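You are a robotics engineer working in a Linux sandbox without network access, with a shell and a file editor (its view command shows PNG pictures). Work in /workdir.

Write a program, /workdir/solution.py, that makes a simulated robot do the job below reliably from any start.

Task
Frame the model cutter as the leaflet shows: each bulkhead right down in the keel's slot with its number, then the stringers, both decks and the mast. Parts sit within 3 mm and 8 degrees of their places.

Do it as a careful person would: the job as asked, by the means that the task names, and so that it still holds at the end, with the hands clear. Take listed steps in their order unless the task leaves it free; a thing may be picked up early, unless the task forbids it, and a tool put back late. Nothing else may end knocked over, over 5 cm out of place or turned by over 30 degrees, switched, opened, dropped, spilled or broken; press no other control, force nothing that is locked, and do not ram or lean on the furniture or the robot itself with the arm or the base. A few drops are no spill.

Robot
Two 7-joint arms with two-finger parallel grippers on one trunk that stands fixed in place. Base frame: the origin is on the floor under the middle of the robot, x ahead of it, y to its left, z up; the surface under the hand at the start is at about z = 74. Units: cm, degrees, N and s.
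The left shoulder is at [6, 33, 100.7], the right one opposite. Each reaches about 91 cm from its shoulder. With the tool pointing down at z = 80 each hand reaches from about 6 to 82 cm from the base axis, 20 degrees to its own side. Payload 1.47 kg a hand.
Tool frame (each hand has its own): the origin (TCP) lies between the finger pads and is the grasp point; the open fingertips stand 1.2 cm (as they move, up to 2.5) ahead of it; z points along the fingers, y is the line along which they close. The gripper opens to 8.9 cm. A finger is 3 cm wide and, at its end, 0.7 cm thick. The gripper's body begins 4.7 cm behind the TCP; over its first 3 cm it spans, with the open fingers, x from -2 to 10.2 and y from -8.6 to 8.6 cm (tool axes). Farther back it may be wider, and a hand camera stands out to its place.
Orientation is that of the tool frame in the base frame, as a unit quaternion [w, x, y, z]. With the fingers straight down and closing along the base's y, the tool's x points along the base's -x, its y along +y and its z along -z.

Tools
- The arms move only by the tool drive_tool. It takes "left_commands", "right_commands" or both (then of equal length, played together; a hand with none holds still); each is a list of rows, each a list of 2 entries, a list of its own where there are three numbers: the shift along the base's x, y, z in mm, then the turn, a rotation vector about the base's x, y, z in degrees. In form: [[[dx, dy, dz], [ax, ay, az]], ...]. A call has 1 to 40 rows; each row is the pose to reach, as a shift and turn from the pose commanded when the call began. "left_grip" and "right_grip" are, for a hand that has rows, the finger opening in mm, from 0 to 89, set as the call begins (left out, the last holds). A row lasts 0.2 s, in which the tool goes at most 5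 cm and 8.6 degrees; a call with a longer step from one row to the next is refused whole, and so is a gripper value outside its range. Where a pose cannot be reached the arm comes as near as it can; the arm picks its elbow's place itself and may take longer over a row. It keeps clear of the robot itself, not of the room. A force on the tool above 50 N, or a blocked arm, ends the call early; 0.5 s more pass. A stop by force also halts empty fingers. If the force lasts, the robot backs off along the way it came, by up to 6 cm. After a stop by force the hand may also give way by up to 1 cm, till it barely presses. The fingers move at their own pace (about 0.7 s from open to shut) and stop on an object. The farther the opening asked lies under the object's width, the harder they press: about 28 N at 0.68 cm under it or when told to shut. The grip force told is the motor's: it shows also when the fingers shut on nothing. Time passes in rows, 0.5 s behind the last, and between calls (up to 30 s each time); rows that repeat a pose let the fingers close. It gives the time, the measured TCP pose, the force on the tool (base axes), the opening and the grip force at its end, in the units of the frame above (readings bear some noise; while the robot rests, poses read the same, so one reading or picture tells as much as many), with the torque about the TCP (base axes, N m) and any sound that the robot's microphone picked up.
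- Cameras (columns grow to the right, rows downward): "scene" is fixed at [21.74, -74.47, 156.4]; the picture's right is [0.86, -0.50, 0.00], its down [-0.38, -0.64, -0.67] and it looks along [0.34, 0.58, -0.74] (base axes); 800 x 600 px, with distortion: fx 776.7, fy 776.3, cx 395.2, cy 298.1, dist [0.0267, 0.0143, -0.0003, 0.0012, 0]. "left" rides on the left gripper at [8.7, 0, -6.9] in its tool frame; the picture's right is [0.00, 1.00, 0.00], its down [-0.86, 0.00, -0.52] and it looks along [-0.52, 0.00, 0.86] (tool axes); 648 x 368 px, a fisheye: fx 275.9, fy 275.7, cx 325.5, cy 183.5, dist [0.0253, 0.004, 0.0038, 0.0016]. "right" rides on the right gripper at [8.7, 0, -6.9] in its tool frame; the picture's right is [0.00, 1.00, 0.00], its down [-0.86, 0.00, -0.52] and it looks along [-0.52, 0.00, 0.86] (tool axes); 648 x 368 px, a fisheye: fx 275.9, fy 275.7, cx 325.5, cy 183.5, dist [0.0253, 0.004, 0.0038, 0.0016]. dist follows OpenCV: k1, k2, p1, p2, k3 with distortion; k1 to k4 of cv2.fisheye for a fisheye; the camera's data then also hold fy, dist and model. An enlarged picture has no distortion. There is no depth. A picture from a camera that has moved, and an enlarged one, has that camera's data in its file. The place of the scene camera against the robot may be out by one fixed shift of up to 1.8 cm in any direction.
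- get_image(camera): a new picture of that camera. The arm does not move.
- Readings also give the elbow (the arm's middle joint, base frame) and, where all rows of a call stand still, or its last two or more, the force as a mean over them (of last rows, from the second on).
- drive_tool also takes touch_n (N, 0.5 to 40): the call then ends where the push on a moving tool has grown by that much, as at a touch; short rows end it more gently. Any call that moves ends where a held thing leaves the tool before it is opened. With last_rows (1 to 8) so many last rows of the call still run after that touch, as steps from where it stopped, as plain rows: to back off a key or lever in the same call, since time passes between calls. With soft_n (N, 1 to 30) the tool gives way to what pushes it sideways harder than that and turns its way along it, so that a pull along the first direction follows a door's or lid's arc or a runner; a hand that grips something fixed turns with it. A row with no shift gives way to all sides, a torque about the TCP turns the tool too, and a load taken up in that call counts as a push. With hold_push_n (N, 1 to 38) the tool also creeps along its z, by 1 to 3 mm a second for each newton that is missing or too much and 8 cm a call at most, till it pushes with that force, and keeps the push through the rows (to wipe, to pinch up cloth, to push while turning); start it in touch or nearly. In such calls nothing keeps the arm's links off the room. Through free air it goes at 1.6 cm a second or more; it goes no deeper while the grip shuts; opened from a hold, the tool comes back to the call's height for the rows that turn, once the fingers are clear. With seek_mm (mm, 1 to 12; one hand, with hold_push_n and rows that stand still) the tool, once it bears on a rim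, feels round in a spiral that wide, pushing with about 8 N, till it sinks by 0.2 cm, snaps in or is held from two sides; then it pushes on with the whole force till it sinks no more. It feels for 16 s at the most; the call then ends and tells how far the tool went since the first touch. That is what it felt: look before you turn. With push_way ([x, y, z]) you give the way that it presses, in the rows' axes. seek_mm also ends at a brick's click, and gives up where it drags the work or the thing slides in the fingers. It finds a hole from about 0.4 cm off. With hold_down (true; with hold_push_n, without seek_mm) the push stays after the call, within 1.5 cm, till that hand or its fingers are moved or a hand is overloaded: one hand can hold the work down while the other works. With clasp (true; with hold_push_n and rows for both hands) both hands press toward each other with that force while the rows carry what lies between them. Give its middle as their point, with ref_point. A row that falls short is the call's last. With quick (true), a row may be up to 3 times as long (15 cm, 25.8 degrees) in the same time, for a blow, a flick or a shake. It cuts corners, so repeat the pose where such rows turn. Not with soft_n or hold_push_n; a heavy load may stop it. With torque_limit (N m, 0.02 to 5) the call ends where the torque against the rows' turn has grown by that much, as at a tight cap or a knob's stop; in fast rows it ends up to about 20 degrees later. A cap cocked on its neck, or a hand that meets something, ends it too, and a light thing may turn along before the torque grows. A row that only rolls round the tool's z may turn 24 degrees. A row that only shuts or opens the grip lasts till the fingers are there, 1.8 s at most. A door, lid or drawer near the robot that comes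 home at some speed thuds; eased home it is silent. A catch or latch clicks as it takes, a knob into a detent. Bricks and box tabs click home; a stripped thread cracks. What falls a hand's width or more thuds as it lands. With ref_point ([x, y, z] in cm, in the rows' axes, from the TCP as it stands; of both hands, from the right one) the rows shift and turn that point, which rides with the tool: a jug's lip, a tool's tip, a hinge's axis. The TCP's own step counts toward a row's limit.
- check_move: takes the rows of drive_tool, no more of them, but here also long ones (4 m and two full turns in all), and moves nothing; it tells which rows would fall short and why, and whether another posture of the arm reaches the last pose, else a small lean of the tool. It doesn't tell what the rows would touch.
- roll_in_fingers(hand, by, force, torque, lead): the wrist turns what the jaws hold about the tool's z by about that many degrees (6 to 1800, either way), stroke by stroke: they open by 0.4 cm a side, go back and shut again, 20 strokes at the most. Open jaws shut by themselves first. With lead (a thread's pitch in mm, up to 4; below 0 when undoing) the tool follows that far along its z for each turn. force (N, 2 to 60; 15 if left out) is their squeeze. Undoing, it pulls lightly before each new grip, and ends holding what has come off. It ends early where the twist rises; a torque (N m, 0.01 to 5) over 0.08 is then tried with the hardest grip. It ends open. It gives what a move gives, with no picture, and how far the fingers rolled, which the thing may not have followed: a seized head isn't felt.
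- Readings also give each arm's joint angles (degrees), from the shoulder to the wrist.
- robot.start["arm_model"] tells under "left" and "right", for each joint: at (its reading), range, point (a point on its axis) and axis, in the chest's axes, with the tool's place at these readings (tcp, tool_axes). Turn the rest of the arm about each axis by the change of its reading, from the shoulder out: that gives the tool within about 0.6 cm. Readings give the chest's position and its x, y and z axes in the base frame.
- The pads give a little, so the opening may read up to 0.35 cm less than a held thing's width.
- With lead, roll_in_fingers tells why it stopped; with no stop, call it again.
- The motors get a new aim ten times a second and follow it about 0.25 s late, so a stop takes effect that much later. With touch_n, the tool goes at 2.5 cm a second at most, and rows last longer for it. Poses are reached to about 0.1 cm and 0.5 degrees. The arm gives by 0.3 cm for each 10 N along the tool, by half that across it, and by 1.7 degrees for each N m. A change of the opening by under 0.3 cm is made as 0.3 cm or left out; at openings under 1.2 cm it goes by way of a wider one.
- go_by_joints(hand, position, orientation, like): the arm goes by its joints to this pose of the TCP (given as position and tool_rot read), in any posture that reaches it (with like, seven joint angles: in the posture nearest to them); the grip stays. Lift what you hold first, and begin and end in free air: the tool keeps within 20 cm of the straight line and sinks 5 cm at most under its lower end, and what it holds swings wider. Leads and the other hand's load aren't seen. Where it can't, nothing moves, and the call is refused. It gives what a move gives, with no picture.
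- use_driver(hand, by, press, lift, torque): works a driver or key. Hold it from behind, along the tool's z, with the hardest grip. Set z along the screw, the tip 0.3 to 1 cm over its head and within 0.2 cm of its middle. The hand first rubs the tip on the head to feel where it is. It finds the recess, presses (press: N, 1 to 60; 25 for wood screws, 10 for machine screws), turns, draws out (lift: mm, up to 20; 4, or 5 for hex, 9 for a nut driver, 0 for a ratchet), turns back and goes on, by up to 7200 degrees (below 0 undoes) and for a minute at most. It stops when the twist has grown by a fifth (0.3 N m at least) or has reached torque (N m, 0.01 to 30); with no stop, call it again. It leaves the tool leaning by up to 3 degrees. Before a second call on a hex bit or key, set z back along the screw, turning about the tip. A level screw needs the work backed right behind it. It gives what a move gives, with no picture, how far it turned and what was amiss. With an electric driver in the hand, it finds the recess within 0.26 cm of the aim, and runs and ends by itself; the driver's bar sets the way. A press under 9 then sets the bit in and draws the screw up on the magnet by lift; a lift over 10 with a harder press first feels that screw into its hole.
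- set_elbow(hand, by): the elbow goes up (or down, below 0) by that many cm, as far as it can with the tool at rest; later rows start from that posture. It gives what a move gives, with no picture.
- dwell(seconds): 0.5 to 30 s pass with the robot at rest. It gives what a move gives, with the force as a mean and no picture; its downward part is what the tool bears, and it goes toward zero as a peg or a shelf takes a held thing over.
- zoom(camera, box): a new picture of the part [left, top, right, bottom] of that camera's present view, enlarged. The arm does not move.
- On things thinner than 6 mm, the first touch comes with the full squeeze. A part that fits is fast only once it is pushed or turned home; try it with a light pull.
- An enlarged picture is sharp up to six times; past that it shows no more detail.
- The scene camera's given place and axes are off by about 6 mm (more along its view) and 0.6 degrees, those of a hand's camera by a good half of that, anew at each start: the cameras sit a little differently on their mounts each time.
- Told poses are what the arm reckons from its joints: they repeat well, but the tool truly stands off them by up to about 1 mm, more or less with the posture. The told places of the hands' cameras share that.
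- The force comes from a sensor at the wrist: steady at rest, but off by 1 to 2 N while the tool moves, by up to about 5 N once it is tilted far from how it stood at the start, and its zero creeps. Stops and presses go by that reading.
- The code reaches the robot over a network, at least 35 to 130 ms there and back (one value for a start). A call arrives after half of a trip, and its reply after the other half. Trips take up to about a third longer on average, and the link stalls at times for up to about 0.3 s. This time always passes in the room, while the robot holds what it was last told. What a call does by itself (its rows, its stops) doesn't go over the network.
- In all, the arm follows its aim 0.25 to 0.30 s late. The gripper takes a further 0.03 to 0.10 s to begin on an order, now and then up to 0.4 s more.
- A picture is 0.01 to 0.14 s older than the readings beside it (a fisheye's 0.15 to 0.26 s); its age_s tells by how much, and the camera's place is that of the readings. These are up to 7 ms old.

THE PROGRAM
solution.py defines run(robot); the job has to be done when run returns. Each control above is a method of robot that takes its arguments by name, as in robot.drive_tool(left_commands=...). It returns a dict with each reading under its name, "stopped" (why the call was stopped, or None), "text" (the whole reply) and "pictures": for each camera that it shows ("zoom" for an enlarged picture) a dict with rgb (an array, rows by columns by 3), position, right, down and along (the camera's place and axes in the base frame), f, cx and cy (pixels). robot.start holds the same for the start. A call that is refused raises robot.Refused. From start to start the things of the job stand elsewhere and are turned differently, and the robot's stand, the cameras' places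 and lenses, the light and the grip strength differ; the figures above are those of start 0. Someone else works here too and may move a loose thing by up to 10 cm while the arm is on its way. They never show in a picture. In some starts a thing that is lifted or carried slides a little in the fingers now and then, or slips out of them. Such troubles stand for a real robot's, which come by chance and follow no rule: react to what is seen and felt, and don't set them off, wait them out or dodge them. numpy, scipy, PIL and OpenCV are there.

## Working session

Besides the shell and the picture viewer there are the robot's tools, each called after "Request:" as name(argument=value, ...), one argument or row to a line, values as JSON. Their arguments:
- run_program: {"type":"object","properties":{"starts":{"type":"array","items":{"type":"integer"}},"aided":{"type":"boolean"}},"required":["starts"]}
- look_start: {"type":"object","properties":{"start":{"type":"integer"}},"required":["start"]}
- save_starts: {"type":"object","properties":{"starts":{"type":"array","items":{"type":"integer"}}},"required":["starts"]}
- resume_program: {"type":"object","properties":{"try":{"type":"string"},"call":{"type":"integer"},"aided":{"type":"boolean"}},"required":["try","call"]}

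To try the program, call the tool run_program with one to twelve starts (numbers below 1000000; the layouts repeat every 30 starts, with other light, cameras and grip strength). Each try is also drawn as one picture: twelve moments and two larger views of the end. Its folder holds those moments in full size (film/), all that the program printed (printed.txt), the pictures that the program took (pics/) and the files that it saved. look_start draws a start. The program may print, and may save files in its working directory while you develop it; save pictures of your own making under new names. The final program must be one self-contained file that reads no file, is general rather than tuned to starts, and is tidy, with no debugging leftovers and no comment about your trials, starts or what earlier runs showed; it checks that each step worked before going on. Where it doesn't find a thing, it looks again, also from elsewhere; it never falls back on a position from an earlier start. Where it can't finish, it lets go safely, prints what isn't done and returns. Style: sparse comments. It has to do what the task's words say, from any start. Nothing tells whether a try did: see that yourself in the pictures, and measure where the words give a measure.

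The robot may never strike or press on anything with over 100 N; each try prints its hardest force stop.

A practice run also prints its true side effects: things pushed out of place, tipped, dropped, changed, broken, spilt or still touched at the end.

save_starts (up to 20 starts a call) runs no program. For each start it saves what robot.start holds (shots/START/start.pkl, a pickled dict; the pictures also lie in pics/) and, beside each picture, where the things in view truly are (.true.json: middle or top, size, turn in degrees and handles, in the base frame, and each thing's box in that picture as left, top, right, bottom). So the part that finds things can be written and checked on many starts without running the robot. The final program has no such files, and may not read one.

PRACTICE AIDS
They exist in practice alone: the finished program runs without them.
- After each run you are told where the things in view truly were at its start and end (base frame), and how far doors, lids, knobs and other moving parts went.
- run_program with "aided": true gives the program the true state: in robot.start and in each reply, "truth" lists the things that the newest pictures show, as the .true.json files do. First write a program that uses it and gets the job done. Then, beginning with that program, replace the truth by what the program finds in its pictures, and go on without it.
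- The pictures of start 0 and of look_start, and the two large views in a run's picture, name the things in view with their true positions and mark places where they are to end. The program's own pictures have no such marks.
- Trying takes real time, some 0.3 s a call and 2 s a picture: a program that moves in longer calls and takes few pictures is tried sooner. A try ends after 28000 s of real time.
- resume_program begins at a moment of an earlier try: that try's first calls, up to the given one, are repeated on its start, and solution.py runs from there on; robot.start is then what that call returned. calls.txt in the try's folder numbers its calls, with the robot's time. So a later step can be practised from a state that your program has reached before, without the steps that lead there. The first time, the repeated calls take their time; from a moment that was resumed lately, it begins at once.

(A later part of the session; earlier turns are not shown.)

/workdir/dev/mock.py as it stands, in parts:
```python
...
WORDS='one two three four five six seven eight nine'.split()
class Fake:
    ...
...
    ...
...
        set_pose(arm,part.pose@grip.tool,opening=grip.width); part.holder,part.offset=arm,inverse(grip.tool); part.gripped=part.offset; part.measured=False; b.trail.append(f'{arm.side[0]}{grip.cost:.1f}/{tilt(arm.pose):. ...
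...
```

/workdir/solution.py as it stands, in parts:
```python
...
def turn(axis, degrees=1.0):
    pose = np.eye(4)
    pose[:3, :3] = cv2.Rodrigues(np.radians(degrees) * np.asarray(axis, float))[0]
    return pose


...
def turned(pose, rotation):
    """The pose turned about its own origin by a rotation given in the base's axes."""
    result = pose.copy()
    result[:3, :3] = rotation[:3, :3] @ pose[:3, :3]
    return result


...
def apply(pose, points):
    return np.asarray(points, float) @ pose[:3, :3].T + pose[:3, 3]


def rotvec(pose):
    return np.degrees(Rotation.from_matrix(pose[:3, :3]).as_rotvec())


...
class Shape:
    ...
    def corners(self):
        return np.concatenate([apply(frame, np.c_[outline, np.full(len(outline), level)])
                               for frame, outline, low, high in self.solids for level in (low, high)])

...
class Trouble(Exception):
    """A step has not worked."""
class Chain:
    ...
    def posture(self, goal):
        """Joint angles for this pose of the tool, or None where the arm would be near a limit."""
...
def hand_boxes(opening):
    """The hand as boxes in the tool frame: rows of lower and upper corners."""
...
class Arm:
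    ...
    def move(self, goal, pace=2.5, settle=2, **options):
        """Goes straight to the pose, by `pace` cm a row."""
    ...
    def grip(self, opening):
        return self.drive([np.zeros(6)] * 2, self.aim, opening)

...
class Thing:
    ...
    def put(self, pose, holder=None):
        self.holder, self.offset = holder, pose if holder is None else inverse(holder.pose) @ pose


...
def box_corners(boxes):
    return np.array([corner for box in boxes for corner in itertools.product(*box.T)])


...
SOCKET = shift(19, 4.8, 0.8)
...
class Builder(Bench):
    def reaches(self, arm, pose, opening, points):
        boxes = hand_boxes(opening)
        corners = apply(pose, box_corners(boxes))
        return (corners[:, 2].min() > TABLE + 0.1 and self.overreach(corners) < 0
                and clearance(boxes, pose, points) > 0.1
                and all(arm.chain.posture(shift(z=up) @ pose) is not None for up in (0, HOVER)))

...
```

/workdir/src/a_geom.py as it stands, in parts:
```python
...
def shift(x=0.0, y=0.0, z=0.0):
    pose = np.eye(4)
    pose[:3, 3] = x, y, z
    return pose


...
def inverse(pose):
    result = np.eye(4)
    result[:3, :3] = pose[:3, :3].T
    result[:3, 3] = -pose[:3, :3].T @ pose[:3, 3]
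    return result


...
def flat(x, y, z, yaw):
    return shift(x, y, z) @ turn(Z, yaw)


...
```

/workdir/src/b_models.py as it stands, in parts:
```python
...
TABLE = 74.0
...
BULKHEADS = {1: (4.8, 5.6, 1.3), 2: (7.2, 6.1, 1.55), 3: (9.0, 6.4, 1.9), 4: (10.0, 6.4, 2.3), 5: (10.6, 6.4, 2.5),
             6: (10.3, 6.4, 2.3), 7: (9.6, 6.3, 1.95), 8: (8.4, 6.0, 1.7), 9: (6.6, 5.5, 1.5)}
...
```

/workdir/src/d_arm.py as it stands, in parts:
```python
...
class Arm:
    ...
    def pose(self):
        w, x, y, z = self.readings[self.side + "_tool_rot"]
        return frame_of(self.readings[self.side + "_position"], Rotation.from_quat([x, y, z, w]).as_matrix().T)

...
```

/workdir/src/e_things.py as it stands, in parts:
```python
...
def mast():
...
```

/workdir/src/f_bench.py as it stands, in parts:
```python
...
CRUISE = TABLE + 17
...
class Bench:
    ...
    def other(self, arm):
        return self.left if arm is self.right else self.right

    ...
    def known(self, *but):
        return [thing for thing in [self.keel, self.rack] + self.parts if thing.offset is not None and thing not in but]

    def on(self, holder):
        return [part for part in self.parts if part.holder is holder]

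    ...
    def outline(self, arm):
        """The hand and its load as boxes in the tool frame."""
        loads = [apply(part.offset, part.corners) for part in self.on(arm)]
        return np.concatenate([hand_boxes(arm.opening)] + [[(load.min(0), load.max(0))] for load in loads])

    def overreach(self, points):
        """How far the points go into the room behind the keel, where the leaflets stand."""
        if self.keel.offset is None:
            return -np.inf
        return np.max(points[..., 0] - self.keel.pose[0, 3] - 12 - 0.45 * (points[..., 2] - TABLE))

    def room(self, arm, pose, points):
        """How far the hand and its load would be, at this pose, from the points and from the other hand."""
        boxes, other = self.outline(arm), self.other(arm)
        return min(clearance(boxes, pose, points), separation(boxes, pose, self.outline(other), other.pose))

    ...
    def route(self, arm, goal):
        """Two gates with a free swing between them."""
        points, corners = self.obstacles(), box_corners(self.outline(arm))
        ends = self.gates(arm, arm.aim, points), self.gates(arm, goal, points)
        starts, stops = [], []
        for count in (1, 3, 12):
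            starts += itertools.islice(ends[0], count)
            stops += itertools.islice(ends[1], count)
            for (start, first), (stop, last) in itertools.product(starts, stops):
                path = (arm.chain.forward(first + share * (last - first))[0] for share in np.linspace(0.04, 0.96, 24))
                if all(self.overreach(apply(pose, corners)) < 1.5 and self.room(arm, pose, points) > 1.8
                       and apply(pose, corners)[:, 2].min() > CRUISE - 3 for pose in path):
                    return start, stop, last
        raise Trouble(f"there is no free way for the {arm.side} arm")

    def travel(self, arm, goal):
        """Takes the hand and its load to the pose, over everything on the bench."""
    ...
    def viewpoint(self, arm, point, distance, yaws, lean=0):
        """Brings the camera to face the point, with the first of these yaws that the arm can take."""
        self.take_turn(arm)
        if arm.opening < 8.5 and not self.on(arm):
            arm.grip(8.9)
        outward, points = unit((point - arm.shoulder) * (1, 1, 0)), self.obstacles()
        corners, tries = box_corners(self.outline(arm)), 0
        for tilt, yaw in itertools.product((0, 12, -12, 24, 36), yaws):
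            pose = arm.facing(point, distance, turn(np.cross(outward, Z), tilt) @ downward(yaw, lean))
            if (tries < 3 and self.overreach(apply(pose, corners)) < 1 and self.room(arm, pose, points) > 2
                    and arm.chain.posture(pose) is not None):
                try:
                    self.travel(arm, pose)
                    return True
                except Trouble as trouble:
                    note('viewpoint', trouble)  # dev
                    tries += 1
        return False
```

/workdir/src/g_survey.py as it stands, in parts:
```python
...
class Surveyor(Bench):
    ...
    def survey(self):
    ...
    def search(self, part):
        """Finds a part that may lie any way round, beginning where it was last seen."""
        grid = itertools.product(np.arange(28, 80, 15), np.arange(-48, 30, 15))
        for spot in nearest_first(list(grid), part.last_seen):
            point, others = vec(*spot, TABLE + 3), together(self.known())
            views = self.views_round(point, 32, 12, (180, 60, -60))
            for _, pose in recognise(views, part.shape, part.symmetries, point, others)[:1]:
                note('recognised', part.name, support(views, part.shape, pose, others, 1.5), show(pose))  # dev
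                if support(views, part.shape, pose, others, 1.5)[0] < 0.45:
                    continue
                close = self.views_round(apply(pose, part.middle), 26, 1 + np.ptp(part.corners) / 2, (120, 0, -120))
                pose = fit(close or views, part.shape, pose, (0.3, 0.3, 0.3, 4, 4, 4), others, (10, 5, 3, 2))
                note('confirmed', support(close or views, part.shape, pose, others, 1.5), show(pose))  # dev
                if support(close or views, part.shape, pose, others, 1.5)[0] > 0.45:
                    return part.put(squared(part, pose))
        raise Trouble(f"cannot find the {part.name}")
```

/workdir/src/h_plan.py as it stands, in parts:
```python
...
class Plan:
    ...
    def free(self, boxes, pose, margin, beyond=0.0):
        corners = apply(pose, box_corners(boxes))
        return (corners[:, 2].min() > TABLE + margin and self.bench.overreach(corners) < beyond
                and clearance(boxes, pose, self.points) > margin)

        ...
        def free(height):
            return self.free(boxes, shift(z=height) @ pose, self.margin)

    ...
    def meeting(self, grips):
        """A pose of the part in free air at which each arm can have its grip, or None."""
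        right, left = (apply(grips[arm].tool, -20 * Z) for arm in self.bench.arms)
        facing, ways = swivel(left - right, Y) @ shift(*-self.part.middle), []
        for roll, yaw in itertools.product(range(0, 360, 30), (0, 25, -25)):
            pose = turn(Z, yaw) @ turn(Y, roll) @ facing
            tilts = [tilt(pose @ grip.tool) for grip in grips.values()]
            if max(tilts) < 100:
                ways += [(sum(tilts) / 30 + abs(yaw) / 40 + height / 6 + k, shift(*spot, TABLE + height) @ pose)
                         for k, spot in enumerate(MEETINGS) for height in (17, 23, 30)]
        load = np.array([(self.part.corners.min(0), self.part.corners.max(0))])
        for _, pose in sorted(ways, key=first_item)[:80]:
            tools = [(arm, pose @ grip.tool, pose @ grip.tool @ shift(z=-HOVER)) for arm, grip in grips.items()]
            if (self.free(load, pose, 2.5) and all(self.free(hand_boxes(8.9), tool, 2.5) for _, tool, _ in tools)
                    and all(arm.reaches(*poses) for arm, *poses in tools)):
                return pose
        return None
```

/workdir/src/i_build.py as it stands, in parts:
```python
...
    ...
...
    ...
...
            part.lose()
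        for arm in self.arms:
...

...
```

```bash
class Builder(Surveyor):
    def refit(self, arm, view, thing, play):
        """The support for the keel or the rack within `play` of where it was, and its pose in this picture."""
        shape, others = self.body(arm, thing)
        moves = lattice(spread(play, 0.1), spread(play, 0.1), 0, 0, 0, 0)
        return match(view, shape, level(thing.pose), moves, (0.3, 0.3, 0.05, 0.1, 0.1, 1), others)

    def locate(self, arm, part):
        """Corrects the pose of a part that should be in front of the open hand; tells whether it is there."""
        view = arm.look(part.centre + 1.2 * (apply(part.pose, part.corners) - part.centre))
        frame = turned(shift(*part.centre), arm.pose) if part.holder in self.arms else shift(*part.centre)
        play, offset = 0.4 if part.in_doubt else 1, inverse(frame) @ part.pose
        moves = lattice(spread(play, 0.1), spread(play, 0.1), 0, 0, 0, (0,) if part.in_doubt else (-3, 0, 3))
        share, frame = match(view, Shape().add(part.shape, offset), frame, moves, (0.3, 0.3, 0.03, 0.3, 0.3, 2),
                             self.scenery(arm, part))
        note('locate', part.name, share, show(inverse(part.pose) @ frame @ offset))  # dev
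        LOG[-1].update(part=frame @ offset, name=part.name)  # dev
        if share > 0.5:
            part.put(frame @ offset, part.holder)
        return share > 0.5

    def grasp(self, arm, part, grip):
        """Closes the hand on the part, from HOVER in front of it. It backs out again if that does not work."""
        goal, gape = part.pose @ grip.tool, min(grip.width + GAPE, 8.9)
        stopped = arm.move(goal @ shift(z=-3), settle=0, opening=gape, touch_n=5)
        if not stopped and arm.move(goal @ shift(z=0.1), pace=0.2, touch_n=4):
            stopped = (inverse(goal) @ arm.pose)[2, 3] < -0.6
            arm.move(arm.aim @ shift(z=min(tip_length(gape) - tip_length(grip.width), 0) - 0.04), pace=0.2)
        stopped = stopped or arm.grip(0)
        error = inverse(arm.pose) @ goal
        note('grasp', stopped, grip.width, arm.opening, show(error), arm.force)  # dev
        if stopped or not max(0.15, grip.width - 0.4) < arm.opening < grip.width + 0.25:
            arm.grip(gape)
            arm.move(goal @ shift(z=-HOVER), pace=1)
            grip.cost += 2
            return False
        part.holder, part.offset = arm, shift(error[0, 3], 0, error[2, 3]) @ inverse(grip.tool)
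        part.gripped, part.measured = part.offset, False
        return True

    def pick(self, part, arm, grip):
        self.take_turn(arm)
        self.travel(arm, part.pose @ grip.tool @ shift(z=-HOVER))
        arm.grip(8.9)
        if not (self.locate(arm, part) and self.grasp(arm, part, grip)):
            part.lose()
            raise Trouble(f"the {part.name} is not as it was")
        stopped = arm.move(shift(z=HOVER) @ arm.aim, pace=0.7, settle=0)
        if stopped:
            raise Trouble(f"the {part.name} was not lifted: {stopped}")

    def steady(self, arm, view, part):
        """Refits a held part in its own hand's picture; tells whether it is still held as it was."""
        if not arm.holding:
            raise Trouble(f"the {part.name} has slipped out")
        held, down, freedom = Shape().add(part.shape, part.gripped), -arm.pose[2, :3], (0.05, 0.05, 0.1, 0.3, 1, 0.3)
        tool = nearby(view, held, arm.pose, lattice(0, spread(0.2, 0.02), 0, 0, 0, 0), count=1)[0]
        slides = [np.r_[slide * down + x * X, 0, 0, 0] for slide in np.arange(-0.3, 2.5, 0.04) for x in spread(0.2, 0.05)]
        share, tool = settle(view, held, tool, slides, freedom)
        note('held', part.name, share, show(inverse(arm.pose) @ tool))  # dev
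        LOG[-1].update(part=tool @ part.gripped, name=part.name)  # dev
        if share < 0.45 or gap(tool, arm.pose)[0] > 0.2:
            return False
        part.put(tool @ part.gripped, arm)
        return True

    def measure(self, arm, part):
        """Finds how a part lies in the fingers, with the other hand's camera looking at it from the side."""
        helper, hand = self.other(arm), blocks(hand_boxes(arm.opening))

        def merit(yaw):
            eye = (helper.facing(part.centre, 28, downward(yaw, 22)) @ helper.eye)[:3, 3]
            shown = ~hand.hides(apply(part.offset, part.cloud[::5]), apply(inverse(arm.pose), eye))
            ray = unit(part.centre - eye)
            return shown.mean() * (0.3 + abs(ray @ arm.pose[:3, 1])) + 0.3 * ray @ unit(part.centre - helper.shoulder)

        yaws = sorted(heading(arm.pose[:3, 1]) + np.arange(0, 360, 30), key=merit, reverse=True)
        for choice in (yaws[:4], yaws[2:7]):
            if not self.viewpoint(helper, part.centre, 28, choice, 22):
                continue
            own, side = (hand.look(around(part.centre - 2 * Z, 4 + np.ptp(part.corners) / 2)) for hand in (arm, helper))
            if not arm.holding:
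                raise Trouble(f"the {part.name} has slipped out")
            (first, ours), (second, theirs) = self.refit(arm, own, self.keel, 0.4), self.refit(helper, side, self.keel, 0.4)
            if min(first, second) > 0.6:
                self.keel.put(ours)
                side.told = ours @ inverse(theirs) @ side.told
            side.screen = self.scenery(helper, part).add(side.screen)
            pads = arm.pose @ shift(z=tip_length(arm.opening) - 1)
            held, found = Shape().add(part.shape, inverse(pads) @ arm.pose @ part.gripped), []
            for angle in sorted(spread(48, 3), key=abs):
                pose = pads @ turn(Y, angle)
                moves = lattice(spread(1.2, 0.15), 0, spread(1.8, 0.15), 0, 0, 0) + np.r_[-pose[2, :3] * (1, 0, 1), 0, 0, 0]
                pose = fit([side], held, nearby(side, held, pose, moves, count=1)[0], (0.3, 0.05, 0.3, 1, 3, 1))
                found.append((evidence([side], held, pose, None), pose))
            poses = [fit([own, side], held, pose, (0.3, 0.1, 0.3, 1, 2, 1))
                     for _, pose in sorted(found, key=first_item, reverse=True)[:4]]
            pose = max(poses, key=lambda pose: evidence([own, side], held, pose, None))
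            note('measure', part.name, first, second, show(inverse(ours) @ theirs), support([own], held, pose), support([side], held, pose), show(inverse(pads) @ pose))  # dev
            LOG[-1].update(part=pose @ inverse(pads) @ arm.pose @ part.gripped, name=part.name, told=side.told)  # dev
            LOG[-2].update(part=LOG[-1]['part'], name=part.name)  # dev
            if support([side], held, pose, None, 1.5)[0] > 0.5:
                part.put(pose @ inverse(pads) @ arm.pose @ part.gripped, arm)
                part.gripped, part.in_doubt, part.measured = part.offset, False, True
                return
        part.in_doubt = False
        raise Trouble(f"cannot see how the {part.name} lies in the fingers")

    def hand_over(self, part, giver, grip, meeting):
        taker = self.other(giver)
        self.park(taker)
        self.travel(giver, meeting @ inverse(part.offset))
        if not self.steady(giver, giver.look(apply(part.pose, part.corners)), part) and not part.measured:
            return self.measure(giver, part)
        part.in_doubt = True
        self.travel(taker, part.pose @ grip.tool @ shift(z=-HOVER))
        taker.grip(8.9)
        if not giver.holding:
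            raise Trouble(f"the {part.name} has slipped out")
        if not (self.locate(taker, part) and self.grasp(taker, part, grip)):
            return self.measure(giver, part)
        giver.grip(giver.opening + GAPE)
        giver.move(giver.aim @ shift(z=-HOVER), pace=0.7)
        return None

    def sight(self, arm, part, place):
        """Finds the keel and the held part in one picture; tells whether the part is still held as it was."""
        view = arm.look(np.r_[apply(part.pose, part.corners), around((self.keel.pose @ place)[:3, 3], 5)])
        steady = self.steady(arm, view, part)
        share, keel = self.refit(arm, view, self.keel, 0.6)
        note('  keel', share, show(inverse(self.keel.pose) @ keel))  # dev
        LOG[-1].update(keel=keel)  # dev
        if share < 0.6:
            self.hunt([self.keel], self.keel.centre)
            raise Trouble("the keel was not where it had been")
        self.keel.put(keel)
        return steady

    def insert(self, part, arm, place, drop):
        def over(up, nudge=(0, 0)):
            return shift(*nudge, up) @ self.keel.pose @ place @ inverse(part.offset)

        def height():
            return part.centre[2] - apply(self.keel.pose @ place, part.middle)[2]

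        def back_off():
            arm.move(shift(z=HOVER - height()) @ arm.aim, pace=0.7)
            return self.measure(arm, part)

        self.take_turn(arm)
        self.travel(arm, over(HOVER))
        trusted = part.measured and not part.in_doubt
        if not (self.sight(arm, part, place) or trusted) or part.in_doubt:
            return self.measure(arm, part)
        if arm.move(over(part.mouth + 1), touch_n=5) or not (self.sight(arm, part, place) or trusted):
            return back_off()
        for nudge in NUDGES if trusted else NUDGES[:1]:
            arm.move(over(min(height() + 0.4, part.mouth + 0.6), nudge), pace=0.3, settle=1)
            stopped = arm.move(over(drop or -0.6, nudge), pace=0.13, touch_n=8)
            note('  push', nudge, drop, show(inverse(self.keel.pose @ place) @ part.pose), arm.force, bool(stopped))  # dev
            if height() < drop + 0.25 or not arm.holding:
                break
        else:
            return back_off()
        arm.grip(max(arm.opening + RELEASE, 1.25))
        part.put(self.keel.pose @ place, self.keel)
        arm.move(arm.aim @ shift(z=2 - HOVER), pace=0.7)
        if drop:
            self.press(arm, part)
        arm.grip(8.9)
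        if not self.seated(arm, arm.look(apply(part.pose, 1.3 * part.corners)), part):
            part.lose()
            raise Trouble(f"the {part.name} does not show in its place")
        return None

    def press(self, arm, part):
        """Pushes a bulkhead right down with the shut fingers."""
        top = part.pose @ shift(z=part.corners[:, 2].max() + tip_length(0))
        pose = min((top @ downward(yaw) for yaw in (0, 180)), key=lambda pose: gap(pose, arm.aim)[1])
        if gap(pose, arm.aim)[1] < 35 and arm.reaches(pose, shift(z=5) @ pose):
            arm.move(shift(z=2.5) @ pose, opening=0, touch_n=5)
            arm.move(shift(z=-0.4) @ pose, pace=0.25, touch_n=5)
            note('  press', show(inverse(pose) @ arm.pose))  # dev
            arm.move(shift(z=4) @ pose)

    def seated(self, arm, view, part):
        """Whether the picture shows the part in its place."""
        place = self.refit(arm, view, self.keel, 0.3)[1] @ part.offset
        moves = lattice(spread(0.6, 0.05), spread(0.1, 0.05), spread(0.8, 0.1), 0, 0, 0)
        share, pose = settle(view, part.shape, place, moves, (0.05, 0.05, 0.05, 0.5, 0.5, 1), self.scenery(arm, part))
        distance, angle = gap(place, pose)
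        note('SEATED', part.name, share, show(inverse(place) @ pose))  # dev
        LOG[-1].update(part=pose, name=part.name)  # dev
        return share > 0.55 and distance < 0.25 and angle < 4

    def advance(self, part):
        """Takes the next step that the part needs."""
        if part.offset is None:
            self.search(part)
            part.in_doubt = True
            for place in Plan(self, part).places:
                distance, angle = gap(self.keel.pose @ place, part.pose)
                if distance < 0.25 and angle < (25 if part is self.mast else 4):
                    part.put(self.keel.pose @ place, self.keel)
            return None
        plan, arm = Plan(self, part), part.holder
        if arm not in self.arms:
            way = plan.first_grip()
            if way is None:
                raise Trouble(f"no hand can take the {part.name}")
            note('PICK', part.name, way[0].side, way[1].cost, way[1].width, show(way[1].tool), tilt(part.pose @ way[1].tool))  # dev
            return self.pick(part, *way)
        held = Grip(inverse(part.offset), arm.opening)
        if way := plan.landing(arm, held):
            return self.insert(part, arm, *way)
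        if way := plan.handover(arm, held, 1) or plan.handover(arm, held, 2):
            note('PASS', part.name, way[0].cost, way[0].width, show(way[0].tool), show(way[1]))  # dev
            return self.hand_over(part, arm, *way)
        raise Trouble(f"the {part.name} cannot go in as it is held")

    def regroup(self, part):
        """After a mishap: notes a part that is gone and gets the hands into free air."""
        if part.holder in self.arms and not part.holder.holding:
            part.lose()
        for arm in self.arms:
            if clearance(self.outline(arm), arm.pose, self.obstacles()) < 1.5 or arm.pose[2, 3] < TABLE + 7:
                arm.move(shift(z=HOVER - 2) @ arm.aim, pace=0.7, touch_n=10)

    def fit_part(self, part):
        for _ in range(40):
            try:
                self.advance(part)
            except Trouble as trouble:
                print(f"{part.name}: {trouble}")
                note('TROUBLE', trouble)  # dev
                self.regroup(part)
            if part.holder is self.keel:
                return True
        return False
EOF
sed -i 's/self.gripped, self.in_doubt = None, False/self.gripped, self.in_doubt, self.measured = None, False, False/' src/e_things.py
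cat > dev/mock.py <<'EOF'
exec(open('/workdir/dev/common.py').read())
LOG=[{},{}]
VERB=False
def note(*a):
    if VERB: print(*a)
WORDS='one two three four five six seven eight nine'.split()
class Fake:
    class Refused(Exception): pass
    def __init__(s,start): s.start=pickle.load(open(f'/workdir/shots/{start}/start.pkl','rb'))
def set_pose(arm,goal,angles=None,opening=None):
    x,y,z,w=Rotation.from_matrix(goal[:3,:3]).as_quat()
    arm.readings[arm.side+'_position']=goal[:3,3].copy(); arm.readings[arm.side+'_tool_rot']=[w,x,y,z]; arm.aim=goal
    a=angles if angles is not None else arm.chain.posture(goal)
    if a is not None: arm.readings[arm.side+'_joint angles']=a
    if opening is not None: arm.readings[arm.side+'_gripper_width']=opening
def _move(s,goal,opening=None,**k): set_pose(s,goal,opening=opening)
Arm.move=_move
Arm.swing=lambda s,goal,angles: set_pose(s,goal,angles)
def _grip(s,o): s.readings[s.side+'_gripper_width']=o
Arm.grip=_grip
def world(start):
    b=Builder(Fake(start)); T=truth(start); by=lambda n:[t for t in T if n in t['name']]
    def place(thing,t,holder=None,yaw=0):
        R=turn(Z,t['yaw']+yaw); p=shift(*t['centre'])@R@shift(*-thing.middle); p[2,3]=t['foot_top_z'][0]-thing.corners[:,2].min(); thing.put(p,holder)
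    place(b.keel,by('cutter keel')[0]); place(b.rack,by('bulkhead rack')[0])
    for w,p in zip(WORDS,b.bulkheads):
        t=by(f'number {w}')
        place(p,t[0],b.rack)
    b.mast.put(b.rack.pose@SOCKET,b.rack)
    for p,t in zip(b.stringers,by('stringer')): place(p,t)
    place(b.decks[0],by('fore deck')[0]); place(b.decks[1],by('aft deck')[0])
    def grasp(arm,part,grip):
        set_pose(arm,part.pose@grip.tool,opening=grip.width); part.holder,part.offset=arm,inverse(grip.tool); part.gripped=part.offset; part.measured=False; b.trail.append(f'{arm.side[0]}{grip.cost:.1f}/{tilt(arm.pose):.0f}'); return True
    def measure(arm,part):
        helper=b.other(arm); ok=b.viewpoint(helper,part.centre,28,sorted(heading(arm.pose[:3,1])+np.arange(0,360,30),key=lambda y:abs(wrap(y-heading(part.centre-helper.shoulder))))[:5],22)
        b.trail.append('m' if ok else 'NOVIEW'); part.in_doubt=False; part.measured=True
    b.trail=[]; b.grasp=grasp; b.measure=measure
    b.locate=b.steady=b.sight=b.seated=lambda *a:True
    return b
Arm.look=lambda s,p=None: None
def carry(b,part,n=8):
    b.trail=[]; t=time.time()
    try:
        for _ in range(n):
            b.advance(part)
            if part.holder is b.keel: break
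    except Trouble as e: b.trail.append('FAIL '+str(e))
    return ','.join(b.trail)+(f' {time.time()-t:.0f}s' if time.time()-t>5 else '')
EOF
cat > dev/t.py <<'EOF'
exec(open('/workdir/dev/mock.py').read())
for s in map(int,sys.argv[1:]):
    try: b=world(s)
    except IndexError: print(s,'no truth'); continue
    print(s,' '.join(carry(b,p) for p in b.parts),flush=True)
EOF
time (python3 dev/t.py 0 2 24 14 & python3 dev/t.py 3 8 18 22; wait)
```

```text
0 r0.0/0 r0.0/0 r0.0/0 r1.5/0 r1.5/0 r0.0/0 r0.0/0 r0.0/0 r0.0/0 r0.7/0 r2.0/0 r0.0/0 r0.0/0 r0.0/0
3 no truth
8 no truth
18 l0.0/0 r0.0/15 r0.0/0 r1.5/0 r1.5/0 r0.0/0 r0.0/0 r0.0/0 r0.0/0 r2.0/0 r0.7/0 l0.4/12 r0.0/0 r0.4/12
22 no truth
2 no truth
24 no truth
14 l0.0/0 l0.0/0 r0.0/0 r1.5/0 r1.5/0 r0.0/0 r0.0/0 r0.0/0 r0.0/0 l1.1/12 r2.0/0 l0.0/0 r0.0/0 r0.4/12
real	0m34.482s
user	1m1.302s
sys	0m0.348s
```

```bash
cd /workdir && python3 - <<'EOF'
s=open('dev/mock.py').read()
a=s.index("    place(b.keel,by('cutter keel')[0])"); b=s.index("    def grasp(")
s=s[:a]+'''    place(b.keel,by('cutter keel')[0])
    at={n:shift(x,y,0.8+BULKHEADS[n][1]) for x,col in zip((-11.8,0,11.8),((6,3,7),(1,9,2),(8,4,5))) for y,n in zip((-4.8,0,4.8),col)}
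    if by('bulkhead rack'): place(b.rack,by('bulkhead rack')[0])
    else:
        n=[n for n in at if by('number '+WORDS[n-1])][0]; place(b.bulkheads[n-1],by('number '+WORDS[n-1])[0]); b.rack.put(b.bulkheads[n-1].pose@inverse(at[n]))
    for n,p in enumerate(b.bulkheads,1): p.put(b.rack.pose@at[n],b.rack)
    b.mast.put(b.rack.pose@SOCKET,b.rack)
    for p,t in zip(b.stringers,by('stringer')): place(p,t)
    for p,n,dy in zip(b.decks,('fore deck','aft deck'),(26,-28)):
        if by(n): place(p,by(n)[0])
        else: p.put(flat(b.rack.pose[0,3],b.rack.pose[1,3]+dy,TABLE,start*50))
'''+s[b:]
open('dev/mock.py','w').write(s)
EOF
time (python3 dev/t.py 0 1 2 3 4 5 6 7 8 9 10 11 12 13 15 & python3 dev/t.py 16 17 19 20 21 22 23 24 25 26 27 28 29; wait) | sort -n | sed 's,0.0/0 , ,g'
```

```text
0 r r r r1.5/0 r1.5/0 r r r r r0.7/0 r2.0/0 r r r0.0/0
1 r r r r1.5/0 r1.5/0 r r r r l2.0/0 r0.7/0 r r0.5/0 r0.0/0
2 r r r r1.5/0 r1.5/0 r r r0.0/15 r l0.7/0 r0.7/0 r r r0.0/0
3 r r r r1.5/0 r1.5/0 r r r r r2.4/12 r0.7/0 r r r0.0/0
4 r r r r1.5/0 r1.5/0 r r r r l0.7/0 r0.7/0 r r r0.0/0
5 r r r r1.5/0 r1.5/0 r r r r l0.7/0 r2.0/0 r r r0.0/0
6 r r r r1.5/0 r1.5/0 r r r r r0.7/0 r0.7/0 r r r0.0/0
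7 r r r r1.5/0 r1.6/0 r r r r r0.7/0 r0.7/0 r r0.5/0 r0.0/0
8 r r r r1.5/0 r1.5/0 r r r0.0/15 r r0.7/0 r0.7/0 r r r0.0/0
9 r r r r1.5/0 r1.5/0 r r r r l0.7/0 r0.7/0 r r r0.0/0
10 r r r r1.5/0 r1.5/0 r r r r l0.7/0 r0.7/0 l r r0.0/0
11 r r r r1.5/0 r1.5/0 r r r r r0.7/0 r2.0/0 r r r0.0/0
12 r r r r1.5/0 r1.5/0 r r r r r2.0/0 r0.7/0 l r r0.0/0
13 r r r r1.5/0 r1.5/0 r r r r l0.7/0 r0.7/0 r r r0.0/0
15 r r r r1.5/0 r1.5/0 r r r r l0.7/0 r0.7/0 r r r0.0/0
16 r r r r1.5/0 r1.5/0 r r r1.0/15 r r0.7/0 r0.7/0 l r0.8/24 r0.0/0
17 r r r r1.5/0 r1.5/0 r r r r l2.0/0 r0.7/0 l r r0.0/0
19 r r r r1.5/0 r1.5/0 r r r r r0.7/0 r0.7/0 r r r0.0/0
20 r r r r1.5/0 r1.5/0 r r r r l2.0/0 r0.7/0 r r0.5/0 r0.0/0
21 r r r r1.5/0 r1.5/0 r r r1.0/15 r r0.7/0 r0.7/0 r r0.4/12 r0.0/0
22 r r r r1.5/0 r1.5/0 r r r r l0.7/0,r0.7/90,m 7s r0.7/0 r r r0.0/0
23 r r r r1.5/0 r1.5/0 r r r0.0/15 r r0.7/0 r0.7/0 r r r0.0/0
24 l r r r1.5/0 r1.5/0 r r r r l1.1/12 r0.7/0 r r r0.0/0
25 r r r r1.5/0 r1.5/0 r r r r l0.7/0 r0.7/0 r r r0.0/0
26 r r r r1.5/0 r1.5/0 r r r r r0.7/0 r0.7/0 r r0.4/12 r0.0/0
27 r r r r1.5/0 r1.5/0 r r r r l0.7/0 r0.7/0 r r r0.0/0
28 r r r r1.5/0 r1.5/0 r r r r l0.7/0 r0.7/0 r r r0.0/0
29 r r r r1.5/0 r1.5/0 r r r r r0.7/0 r0.7/0 r r r0.0/0
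real	2m45.993s
user	5m7.857s
sys	0m0.523s
```

```bash
cd /workdir && python3 - <<'EOF'
def sub(f,a,b):
    s=open(f).read(); assert s.count(a)==1,(f,a,s.count(a)); open(f,'w').write(s.replace(a,b))
F='src/f_bench.py'
sub(F,'''            if (tries < 3 and self.overreach(apply(pose, corners)) < 1 and self.room(arm, pose, points) > 2
                    and arm.chain.posture(pose) is not None):''','''            if tries < 3 and self.aloft(apply(pose, corners)) and self.room(arm, pose, points) > 2 and arm.reaches(pose):''')
sub(F,'''                if all(self.overreach(apply(pose, corners)) < 1.5 and self.room(arm, pose, points) > 1.8
                       and apply(pose, corners)[:, 2].min() > CRUISE - 3 for pose in path):''','''                if all(self.aloft(apply(pose, corners)) and self.room(arm, pose, points) > 1.8 for pose in path):''')
sub(F,'''    def room(self, arm''','''    def aloft(self, points):
        """Whether the points are over whatever else may stand on the bench."""
        return points[:, 2].min() > CRUISE - 3.5 and self.overreach(points) < 1.5

    def room(self, arm''')
H='src/h_plan.py'
sub(H,'''            if (self.free(load, pose, 2.5) and all(self.free(hand_boxes(8.9), tool, 2.5) for _, tool, _ in tools)
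                    and all(arm.reaches(*poses) for arm, *poses in tools)):''','''            if (self.free(load, pose, 2.5) and all(self.free(hand, tool, 2.5) for _, tool, _ in tools)
                    and all(self.bench.aloft(apply(tool, box_corners(hand))) for _, tool, _ in tools)
                    and all(arm.reaches(*poses) for arm, *poses in tools)):''')
sub(H,'''        load = np.array([(self.part.corners.min(0), self.part.corners.max(0))])''','''        load, hand = np.array([(self.part.corners.min(0), self.part.corners.max(0))]), hand_boxes(8.9)''')
sub('src/g_survey.py','part.middle), 26, 1','part.middle), 27, 1')
EOF
cat > dev/rec.py <<'EOF'


import pickle as _pk, time as _time, sys as _sys, traceback as _tb
LOG=[]; WORLD=[]
_look=Arm.look
def _rec(self,points=None,tag=None):
    v=_look(self,points)
    f=_sys._getframe(1)
    while f.f_code.co_name.startswith('<'): f=f.f_back
    b=WORLD[0]; o=b.other(self)
    LOG.append(dict(tag=tag or f.f_code.co_name,hand=self.side,pic=v.picture,told=v.told,mount=self.mount.copy(),tool=self.pose,opening=self.opening,time=self.readings['time'],truth=self.readings.get('truth'),
        world={t.name:(t.pose,getattr(t.holder,'name',getattr(t.holder,'side',None))) for t in b.known()},other=(o.pose,o.opening),points=points))
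    return v
Arm.look=_rec
def save(): _pk.dump(LOG,open('log.pkl','wb'))
np.set_printoptions(precision=2,suppress=True,linewidth=200,legacy='1.25')
def show(T): return np.r_[T[:3,3],rotvec(T)]
def _fmt(x):
    if isinstance(x,tuple): return '('+' '.join(map(_fmt,x))+')'
    if isinstance(x,np.ndarray): return '['+' '.join(f'{v:.2f}'.rstrip('0').rstrip('.') for v in x.ravel())+']'
    return f'{x:.2f}' if isinstance(x,float) else str(x)
def note(*a):
    open('notes.txt','a').write(f'[{len(LOG)-1} {WORLD[0].right.readings["time"]:.0f}] '+' '.join(map(_fmt,a))[:260]+'\n')
def with_drops(b,drops,seed):
    """drops: {part name: [modes]}; a mode is lift, way or hover."""
    rng=np.random.default_rng(seed); travel=b.travel; grasp=b.grasp
    def let_go(arm,part,mode):
        note('DROP',part.name,mode,part.centre); arm.grip(arm.opening+1.5); arm.grip(0); raise Trouble('dropped for the test')
    def _grasp(arm,part,grip):
        ok=grasp(arm,part,grip)
        if ok and drops.get(part.name,[0])[:1]==['lift'] and b.other(arm).opening>8:
            drops[part.name].pop(0); arm.move(shift(rng.uniform(-.5,.5),rng.uniform(-.5,.5),0)@shift(z=rng.uniform(5,9))@arm.aim) if not arm.move(shift(z=3)@arm.aim) else 0; let_go(arm,part,'lift')
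        return ok
    def _travel(arm,goal):
        for part in b.on(arm):
            if drops.get(part.name):
                mode=drops[part.name].pop(0)
                if mode=='way':
                    s=rng.uniform(.05,.95); a=arm.aim; g=turned(a,turn(s*rotvec(goal@inverse(a)))); g[:3,3]=a[:3,3]+s*(goal-a)[:3,3]
                    g=shift(z=CRUISE-apply(g,box_corners(b.outline(arm)))[:,2].min())@g
                    if arm.reaches(g): goal=g
                travel(arm,goal); let_go(arm,part,mode)
        return travel(arm,goal)
    b.travel=_travel; b.grasp=_grasp
def dev_run(robot,job):
    b=Builder(robot); WORLD.append(b); t0=_time.process_time()
    try: job(b)
    except Trouble as t: print('GAVE UP',t)
    except Exception: print(_tb.format_exc()[-700:])
    finally: save(); print(len(LOG),'pics',round(_time.process_time()-t0),'s cpu')
EOF
cat > dev/e9.py <<'EOF'
def run(robot):
    def job(b):
        b.survey()
        seed=int(abs(b.keel.pose[0,3])*1000)
        with_drops(b,{'bulkhead 1':['way'],'bulkhead 2':['lift'],'bulkhead 3':['hover'],'bulkhead 4':['way']},seed)
        for part in b.parts[:4]:
            try:
                for _ in range(9):
                    try: b.advance(part)
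                    except Trouble as t:
                        note('TROUBLE',t); b.regroup(part)
                        if str(t).startswith(('no hand','cannot find')): break
                    if part.holder is b.keel: break
            finally: save()
            if part.holder in b.arms: return
    dev_run(robot,job)
EOF
cat src/*.py dev/rec.py dev/e9.py > solution.py
```

```text
(no output)
```

Request:
run_program(
  starts=[1,6],
  aided=true,
)

```text
start 1: the program ran to its end; ended at 308 s after 145 calls; force stops 0; side effects: ct frame1 is still touched; picture: runs/017_start1/film.png
truly, at the start (base frame, cm): cutter keel middle [62.5, -15.5, 78.6], turned -95.0 degrees; number one bulkhead middle [40.0, -15.7, 77.6], turned -90.0 degrees; number two bulkhead middle [49.6, -15.7, 78.1], turned -90.0 degrees; number three bulkhead middle [44.8, -3.9, 78.0], turned -90.0 degrees; number four bulkhead middle [44.8, -27.5, 78.0], turned -90.0 degrees; number five bulkhead middle [49.6, -27.5, 78.0], turned -90.0 degrees; number six bulkhead middle [40.0, -3.9, 78.0], turned -90.0 degrees; number seven bulkhead middle [49.6, -3.9, 77.9], turned -90.0 degrees; number eight bulkhead middle [40.0, -27.5, 78.1], turned -90.0 degrees; number nine bulkhead middle [44.8, -15.7, 77.5], turned -90.0 degrees; stringer middle [70.4, 17.5, 74.7], turned 175.0 degrees; stringer middle [64.4, -46.2, 74.7], turned -16.0 degrees; pointed fore deck middle [38.6, 10.2, 74.9], turned 36.0 degrees; blunt aft deck middle [39.4, -42.8, 74.9], turned -6.0 degrees; wooden mast middle [49.6, -34.7, 82.3], turned 90.0 degrees; mast middle [49.4, 24.8, 80.5], turned -90.0 degrees
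truly, at the end (base frame, cm): cutter keel middle [62.5, -15.5, 78.6], turned -95.0 degrees; number one bulkhead middle [43.9, 4.0, 94.0], turned 71.0 degrees; number two bulkhead middle [49.6, -15.7, 78.1], turned -90.0 degrees; number three bulkhead middle [44.8, -3.9, 78.0], turned -90.0 degrees; number four bulkhead middle [44.8, -27.5, 78.0], turned -90.0 degrees; number five bulkhead middle [49.6, -27.5, 78.0], turned -90.0 degrees; number six bulkhead middle [40.0, -3.9, 78.0], turned -90.0 degrees; number seven bulkhead middle [49.6, -3.9, 77.9], turned -90.0 degrees; number eight bulkhead middle [40.0, -27.5, 78.1], turned -90.0 degrees; number nine bulkhead middle [44.8, -15.7, 77.5], turned -90.0 degrees; stringer middle [70.4, 17.5, 74.7], turned 175.0 degrees; stringer middle [64.4, -46.2, 74.7], turned -16.0 degrees; pointed fore deck middle [38.6, 10.2, 74.9], turned 36.0 degrees; blunt aft deck middle [39.4, -42.8, 74.9], turned -6.0 degrees; wooden mast middle [49.6, -34.7, 82.3], turned 90.0 degrees; mast middle [49.4, 24.8, 80.5], turned -90.0 degrees
37 pics 63 s cpu

start 6: the program ran to its end; ended at 498 s after 246 calls; force stops 0; side effects: none; picture: runs/017_start6/film.png
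truly, at the start (base frame, cm): cutter keel middle [61.8, -15.8, 78.6], turned -90.0 degrees; number one bulkhead middle [37.3, -14.1, 77.6], turned -85.0 degrees; number two bulkhead middle [46.9, -13.3, 78.1], turned -85.0 degrees; number three bulkhead middle [41.1, -2.0, 78.0], turned -85.0 degrees; number four bulkhead middle [43.1, -25.5, 78.0], turned -85.0 degrees; number five bulkhead middle [47.9, -25.1, 78.0], turned -85.0 degrees; number six bulkhead middle [36.3, -2.4, 78.0], turned -85.0 degrees; number seven bulkhead middle [45.9, -1.6, 77.9], turned -85.0 degrees; number eight bulkhead middle [38.3, -25.9, 78.1], turned -85.0 degrees; number nine bulkhead middle [42.1, -13.7, 77.5], turned -85.0 degrees; stringer middle [57.4, 14.5, 74.7], turned -155.0 degrees; stringer middle [60.5, -45.6, 74.7], turned -149.0 degrees; pointed fore deck middle [41.4, 14.6, 74.9], turned 0.0 degrees; blunt aft deck middle [44.5, -42.9, 74.9], turned -109.0 degrees; wooden mast middle [48.5, -32.2, 82.3], turned 95.0 degrees; bulkhead rack middle [42.2, -15.2, 75.7], turned -85.0 degrees
truly, at the end (base frame, cm): cutter keel middle [61.8, -15.8, 78.6], turned -90.0 degrees; number one bulkhead middle [61.8, 0.2, 80.4], turned -1.0 degrees; number two bulkhead middle [49.6, -13.0, 75.7], turned -88.0 degrees; number three bulkhead middle [61.8, -9.5, 81.2], turned -180.0 degrees; number four bulkhead middle [51.2, -17.1, 75.8], turned -141.0 degrees; number five bulkhead middle [47.7, -25.0, 78.0], turned -85.0 degrees; number six bulkhead middle [36.3, -2.4, 78.0], turned -85.0 degrees; number seven bulkhead middle [45.8, -1.6, 77.9], turned -85.0 degrees; number eight bulkhead middle [38.3, -25.9, 78.1], turned -85.0 degrees; number nine bulkhead middle [42.1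, -13.7, 77.5], turned -85.0 degrees; stringer middle [57.4, 14.5, 74.7], turned -155.0 degrees; stringer middle [60.5, -45.6, 74.7], turned -149.0 degrees; pointed fore deck middle [41.4, 14.6, 74.9], turned 0.0 degrees; blunt aft deck middle [44.5, -42.9, 74.9], turned -109.0 degrees; wooden mast middle [48.5, -32.2, 82.3], turned 95.0 degrees; bulkhead rack middle [42.2, -15.2, 75.7], turned -85.0 degrees
63 pics 97 s cpu
```

```bash
cd /workdir; for s in 1 6; do grep -v " spot" runs/017_start$s/notes.txt | cut -c1-200; echo; done
```

```text
[4 39] calibrate left 4 0.02
[8 64] calibrate right 4 0.02
[12 84] rack [0.89 0.93 0.88 0.95 0.97 0.9 0.93 0.93 0.91] [6 3 7 1 9 2 8 4 5] 0.95
[19 96] PICK bulkhead 1 right 0.00 0.50 [0 0 -0.89 0 -180 0] 0.00
[20 105] locate bulkhead 1 0.69 [0.03 0.04 0 -0 0.02 -0.01]
[20 114] grasp None 0.50 0.52 [-0 0.03 -0.08 -0.16 0.02 -0.06] [0.1 0.3 0]
[20 122] DROP bulkhead 1 way [57.61 -3.89 93.79]
[20 124] TROUBLE dropped for the test
[23 142] recognised bulkhead 1 (0.98 474) [57.75 -3.98 81.2 -0.04 -0.15 -28.55]
[26 176] confirmed (0.99 500) [57.77 -3.98 81.22 0.02 0.06 -28.38]
[26 176] PICK bulkhead 1 right 0.00 0.50 [0 0 -0.89 180 -0 -0] 0.00
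[27 181] locate bulkhead 1 0.94 [0.01 -0.03 0 0 0.02 -0.05]
[27 190] grasp None 0.50 0.48 [0.03 0.03 -0.08 0 -0.02 0.2] [0.2 0.1 -0.2]
[27 198] TROUBLE the right arm did not get to its goal: stopped (right hand): the held thing left the tool; the commanded pose is now the measured one
[30 216] recognised bulkhead 1 (0.94 539) [55.87 8.2 74.27 61.12 81.65 81.79]
[33 246] confirmed (0.91 742) [55.86 8.15 74.26 60.38 81.4 81.61]
[33 246] PICK bulkhead 1 right 2.50 5.60 [0 1.94 -2.8 90 0 0] 0.00
[34 257] locate bulkhead 1 0.95 [0 0.02 0.02 0 0.08 -0.1]
[34 266] grasp None 5.60 5.60 [-0.01 -0.02 -0 0.16 -0.08 -0.03] [0.9 0.4 2.5]
[34 269] PASS bulkhead 1 1.47 0.50 [-2.96 -0 -3.49 109.58 0 142.8] [41.3 4.69 91.24 94.78 -53.47 -114.39]
[35 281] held bulkhead 1 0.89 [-0.04 0.02 -0.02 -0.01 0.08 0.04]
[36 288] locate bulkhead 1 0.91 [0.01 -0.02 -0.03 0.1 -0 0.03]
[36 297] grasp None 0.50 0.52 [0.03 -0 -0.1 -0.17 -0.09 0.12] [-0.2 -0.2 -0.4]
[36 301] PASS bulkhead 1 1.47 0.50 [1.04 0 1.17 178.46 -0 -23.49] [44.48 1.99 98.89 25.4 46.72 -89.93]
[36 308] TROUBLE the robot refused a move: it found no way there; nothing moved

[4 36] calibrate left 4 0.01
[8 61] calibrate right 4 0.03
[13 85] rack [0.92 0.92 0.92 0.97 0.98 0.88 0.88 0.91 0.85] [6 3 7 1 9 2 8 4 5] 0.97
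[21 110] PICK bulkhead 1 right 0.00 0.50 [0 0 -0.89 180 -0 -0] 0.00
[22 116] locate bulkhead 1 0.84 [-0.11 0.02 0.01 -0 0.01 -0.04]
[22 124] grasp None 0.50 0.53 [-0.03 0.02 -0.08 -0.08 -0.09 0.09] [0.3 0.6 -0.2]
[22 136] DROP bulkhead 1 way [60.05 -0.73 93.84]
[22 138] TROUBLE dropped for the test
[25 157] recognised bulkhead 1 (0.49 668) [49.03 -0.96 76.99 -103.95 -6.77 139.8]
[28 186] confirmed (0.36 557) [49.08 -0.97 77.02 -105.25 -5.48 140.78]
[31 200] recognised bulkhead 1 (0.93 661) [48.92 -1.03 76.52 1.05 -75.27 1.3]
[34 231] confirmed (0.93 562) [48.96 -1.01 76.52 1.05 -75.31 1.49]
[34 231] PICK bulkhead 1 right 0.98 0.50 [2.73 0 0.03 166.3 -0 -68.88] 30.31
[35 237] locate bulkhead 1 1.00 [-0 0.07 0.01 -0.19 -0.04 -0.05]
[35 245] grasp None 0.50 0.48 [0.01 0.03 -0.15 -0.06 0.19 0.12] [0.1 0.1 -0.2]
[36 256] held bulkhead 1 0.98 [0.01 -0.07 0.02 0.01 0.32 -0]
[36 256]   keel 0.90 [0.14 0.2 0.01 0.02 -0.05 0.27]
[38 261] measure bulkhead 1 0.91 0.96 [-0.14 -0.19 -0.01 0.04 -0.04 -0.89] (0.67 51) (0.98 147) [0.01 -0.04 -0.08 0.13 0.1 -0.49]
[39 268] held bulkhead 1 1.00 [0.02 -0 0.08 -0.04 0.16 0.02]
[39 268]   keel 0.92 [-0.05 -0.01 -0 0.01 -0.01 -0.02]
[40 271] held bulkhead 1 1.00 [0.02 -0 0.07 -0.04 0.17 0.02]
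[40 271]   keel 0.89 [0.04 0.09 0 -0.01 -0 0.25]
[40 278]   push [0 0] 1.15 [-0.01 -0.07 1.18 0.04 -0.09 0.25] [-0.1 0.7 -0.2] False
[41 284] SEATED bulkhead 1 0.93 [0.01 -0.04 0 0.36 -0.04 -0.32]
[41 284] PICK bulkhead 2 right 0.00 0.50 [0 0 -0.89 180 -0 -0] 0.00
[42 292] locate bulkhead 2 0.91 [-0.03 0.01 0.01 -0.01 0.01 -0]
[42 300] grasp None 0.50 0.53 [-0 -0.02 -0.06 -0.17 -0.02 -0.07] [-0.1 0.2 -0.3]
[42 304] DROP bulkhead 2 lift [47.37 -13.28 87.99]
[42 306] TROUBLE dropped for the test
[45 323] recognised bulkhead 2 (0.77 814) [45 -13.54 76.54 -66.64 -73.64 73.55]
[48 350] confirmed (0.83 801) [44.98 -13.57 76.53 -66.8 -73.65 73.54]
[48 350] TROUBLE no hand can take the bulkhead 2
[48 350] PICK bulkhead 3 right 0.00 0.50 [0 0 -0.89 180 -0 -0] 0.00
[49 357] locate bulkhead 3 0.90 [-0 0.07 0 -0 -0.01 0]
[49 365] grasp None 0.50 0.53 [-0.03 -0.02 -0.08 0.24 0.1 0.13] [0.1 0.2 0]
[49 378] DROP bulkhead 3 hover [61.95 -7.9 88.04]
[49 380] TROUBLE dropped for the test
[52 399] recognised bulkhead 3 (0.91 911) [61.85 -12.69 81.25 -0.73 127 -127.32]
[55 427] confirmed (0.87 1002) [61.83 -12.68 81.3 -0.48 126.87 -127.27]
[55 427] TROUBLE no hand can take the bulkhead 3
[55 427] PICK bulkhead 4 right 1.47 0.50 [0 0 1.21 0 -180 0] 0.00
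[56 433] locate bulkhead 4 0.95 [0.01 -0.02 0 0 -0.01 -0.02]
[56 441] grasp None 0.50 0.53 [0.02 -0.01 -0.1 -0 -0.01 0.13] [1 0.7 -0.3]
[56 448] DROP bulkhead 4 way [53.74 -17.82 94.21]
[56 450] TROUBLE dropped for the test
[59 468] recognised bulkhead 4 (0.85 830) [49.39 -14.65 76.73 -72.99 -12.75 43.13]
[62 498] confirmed (0.80 984) [49.41 -14.63 76.75 -72.94 -12.57 43.13]
[62 498] TROUBLE no hand can take the bulkhead 4
```

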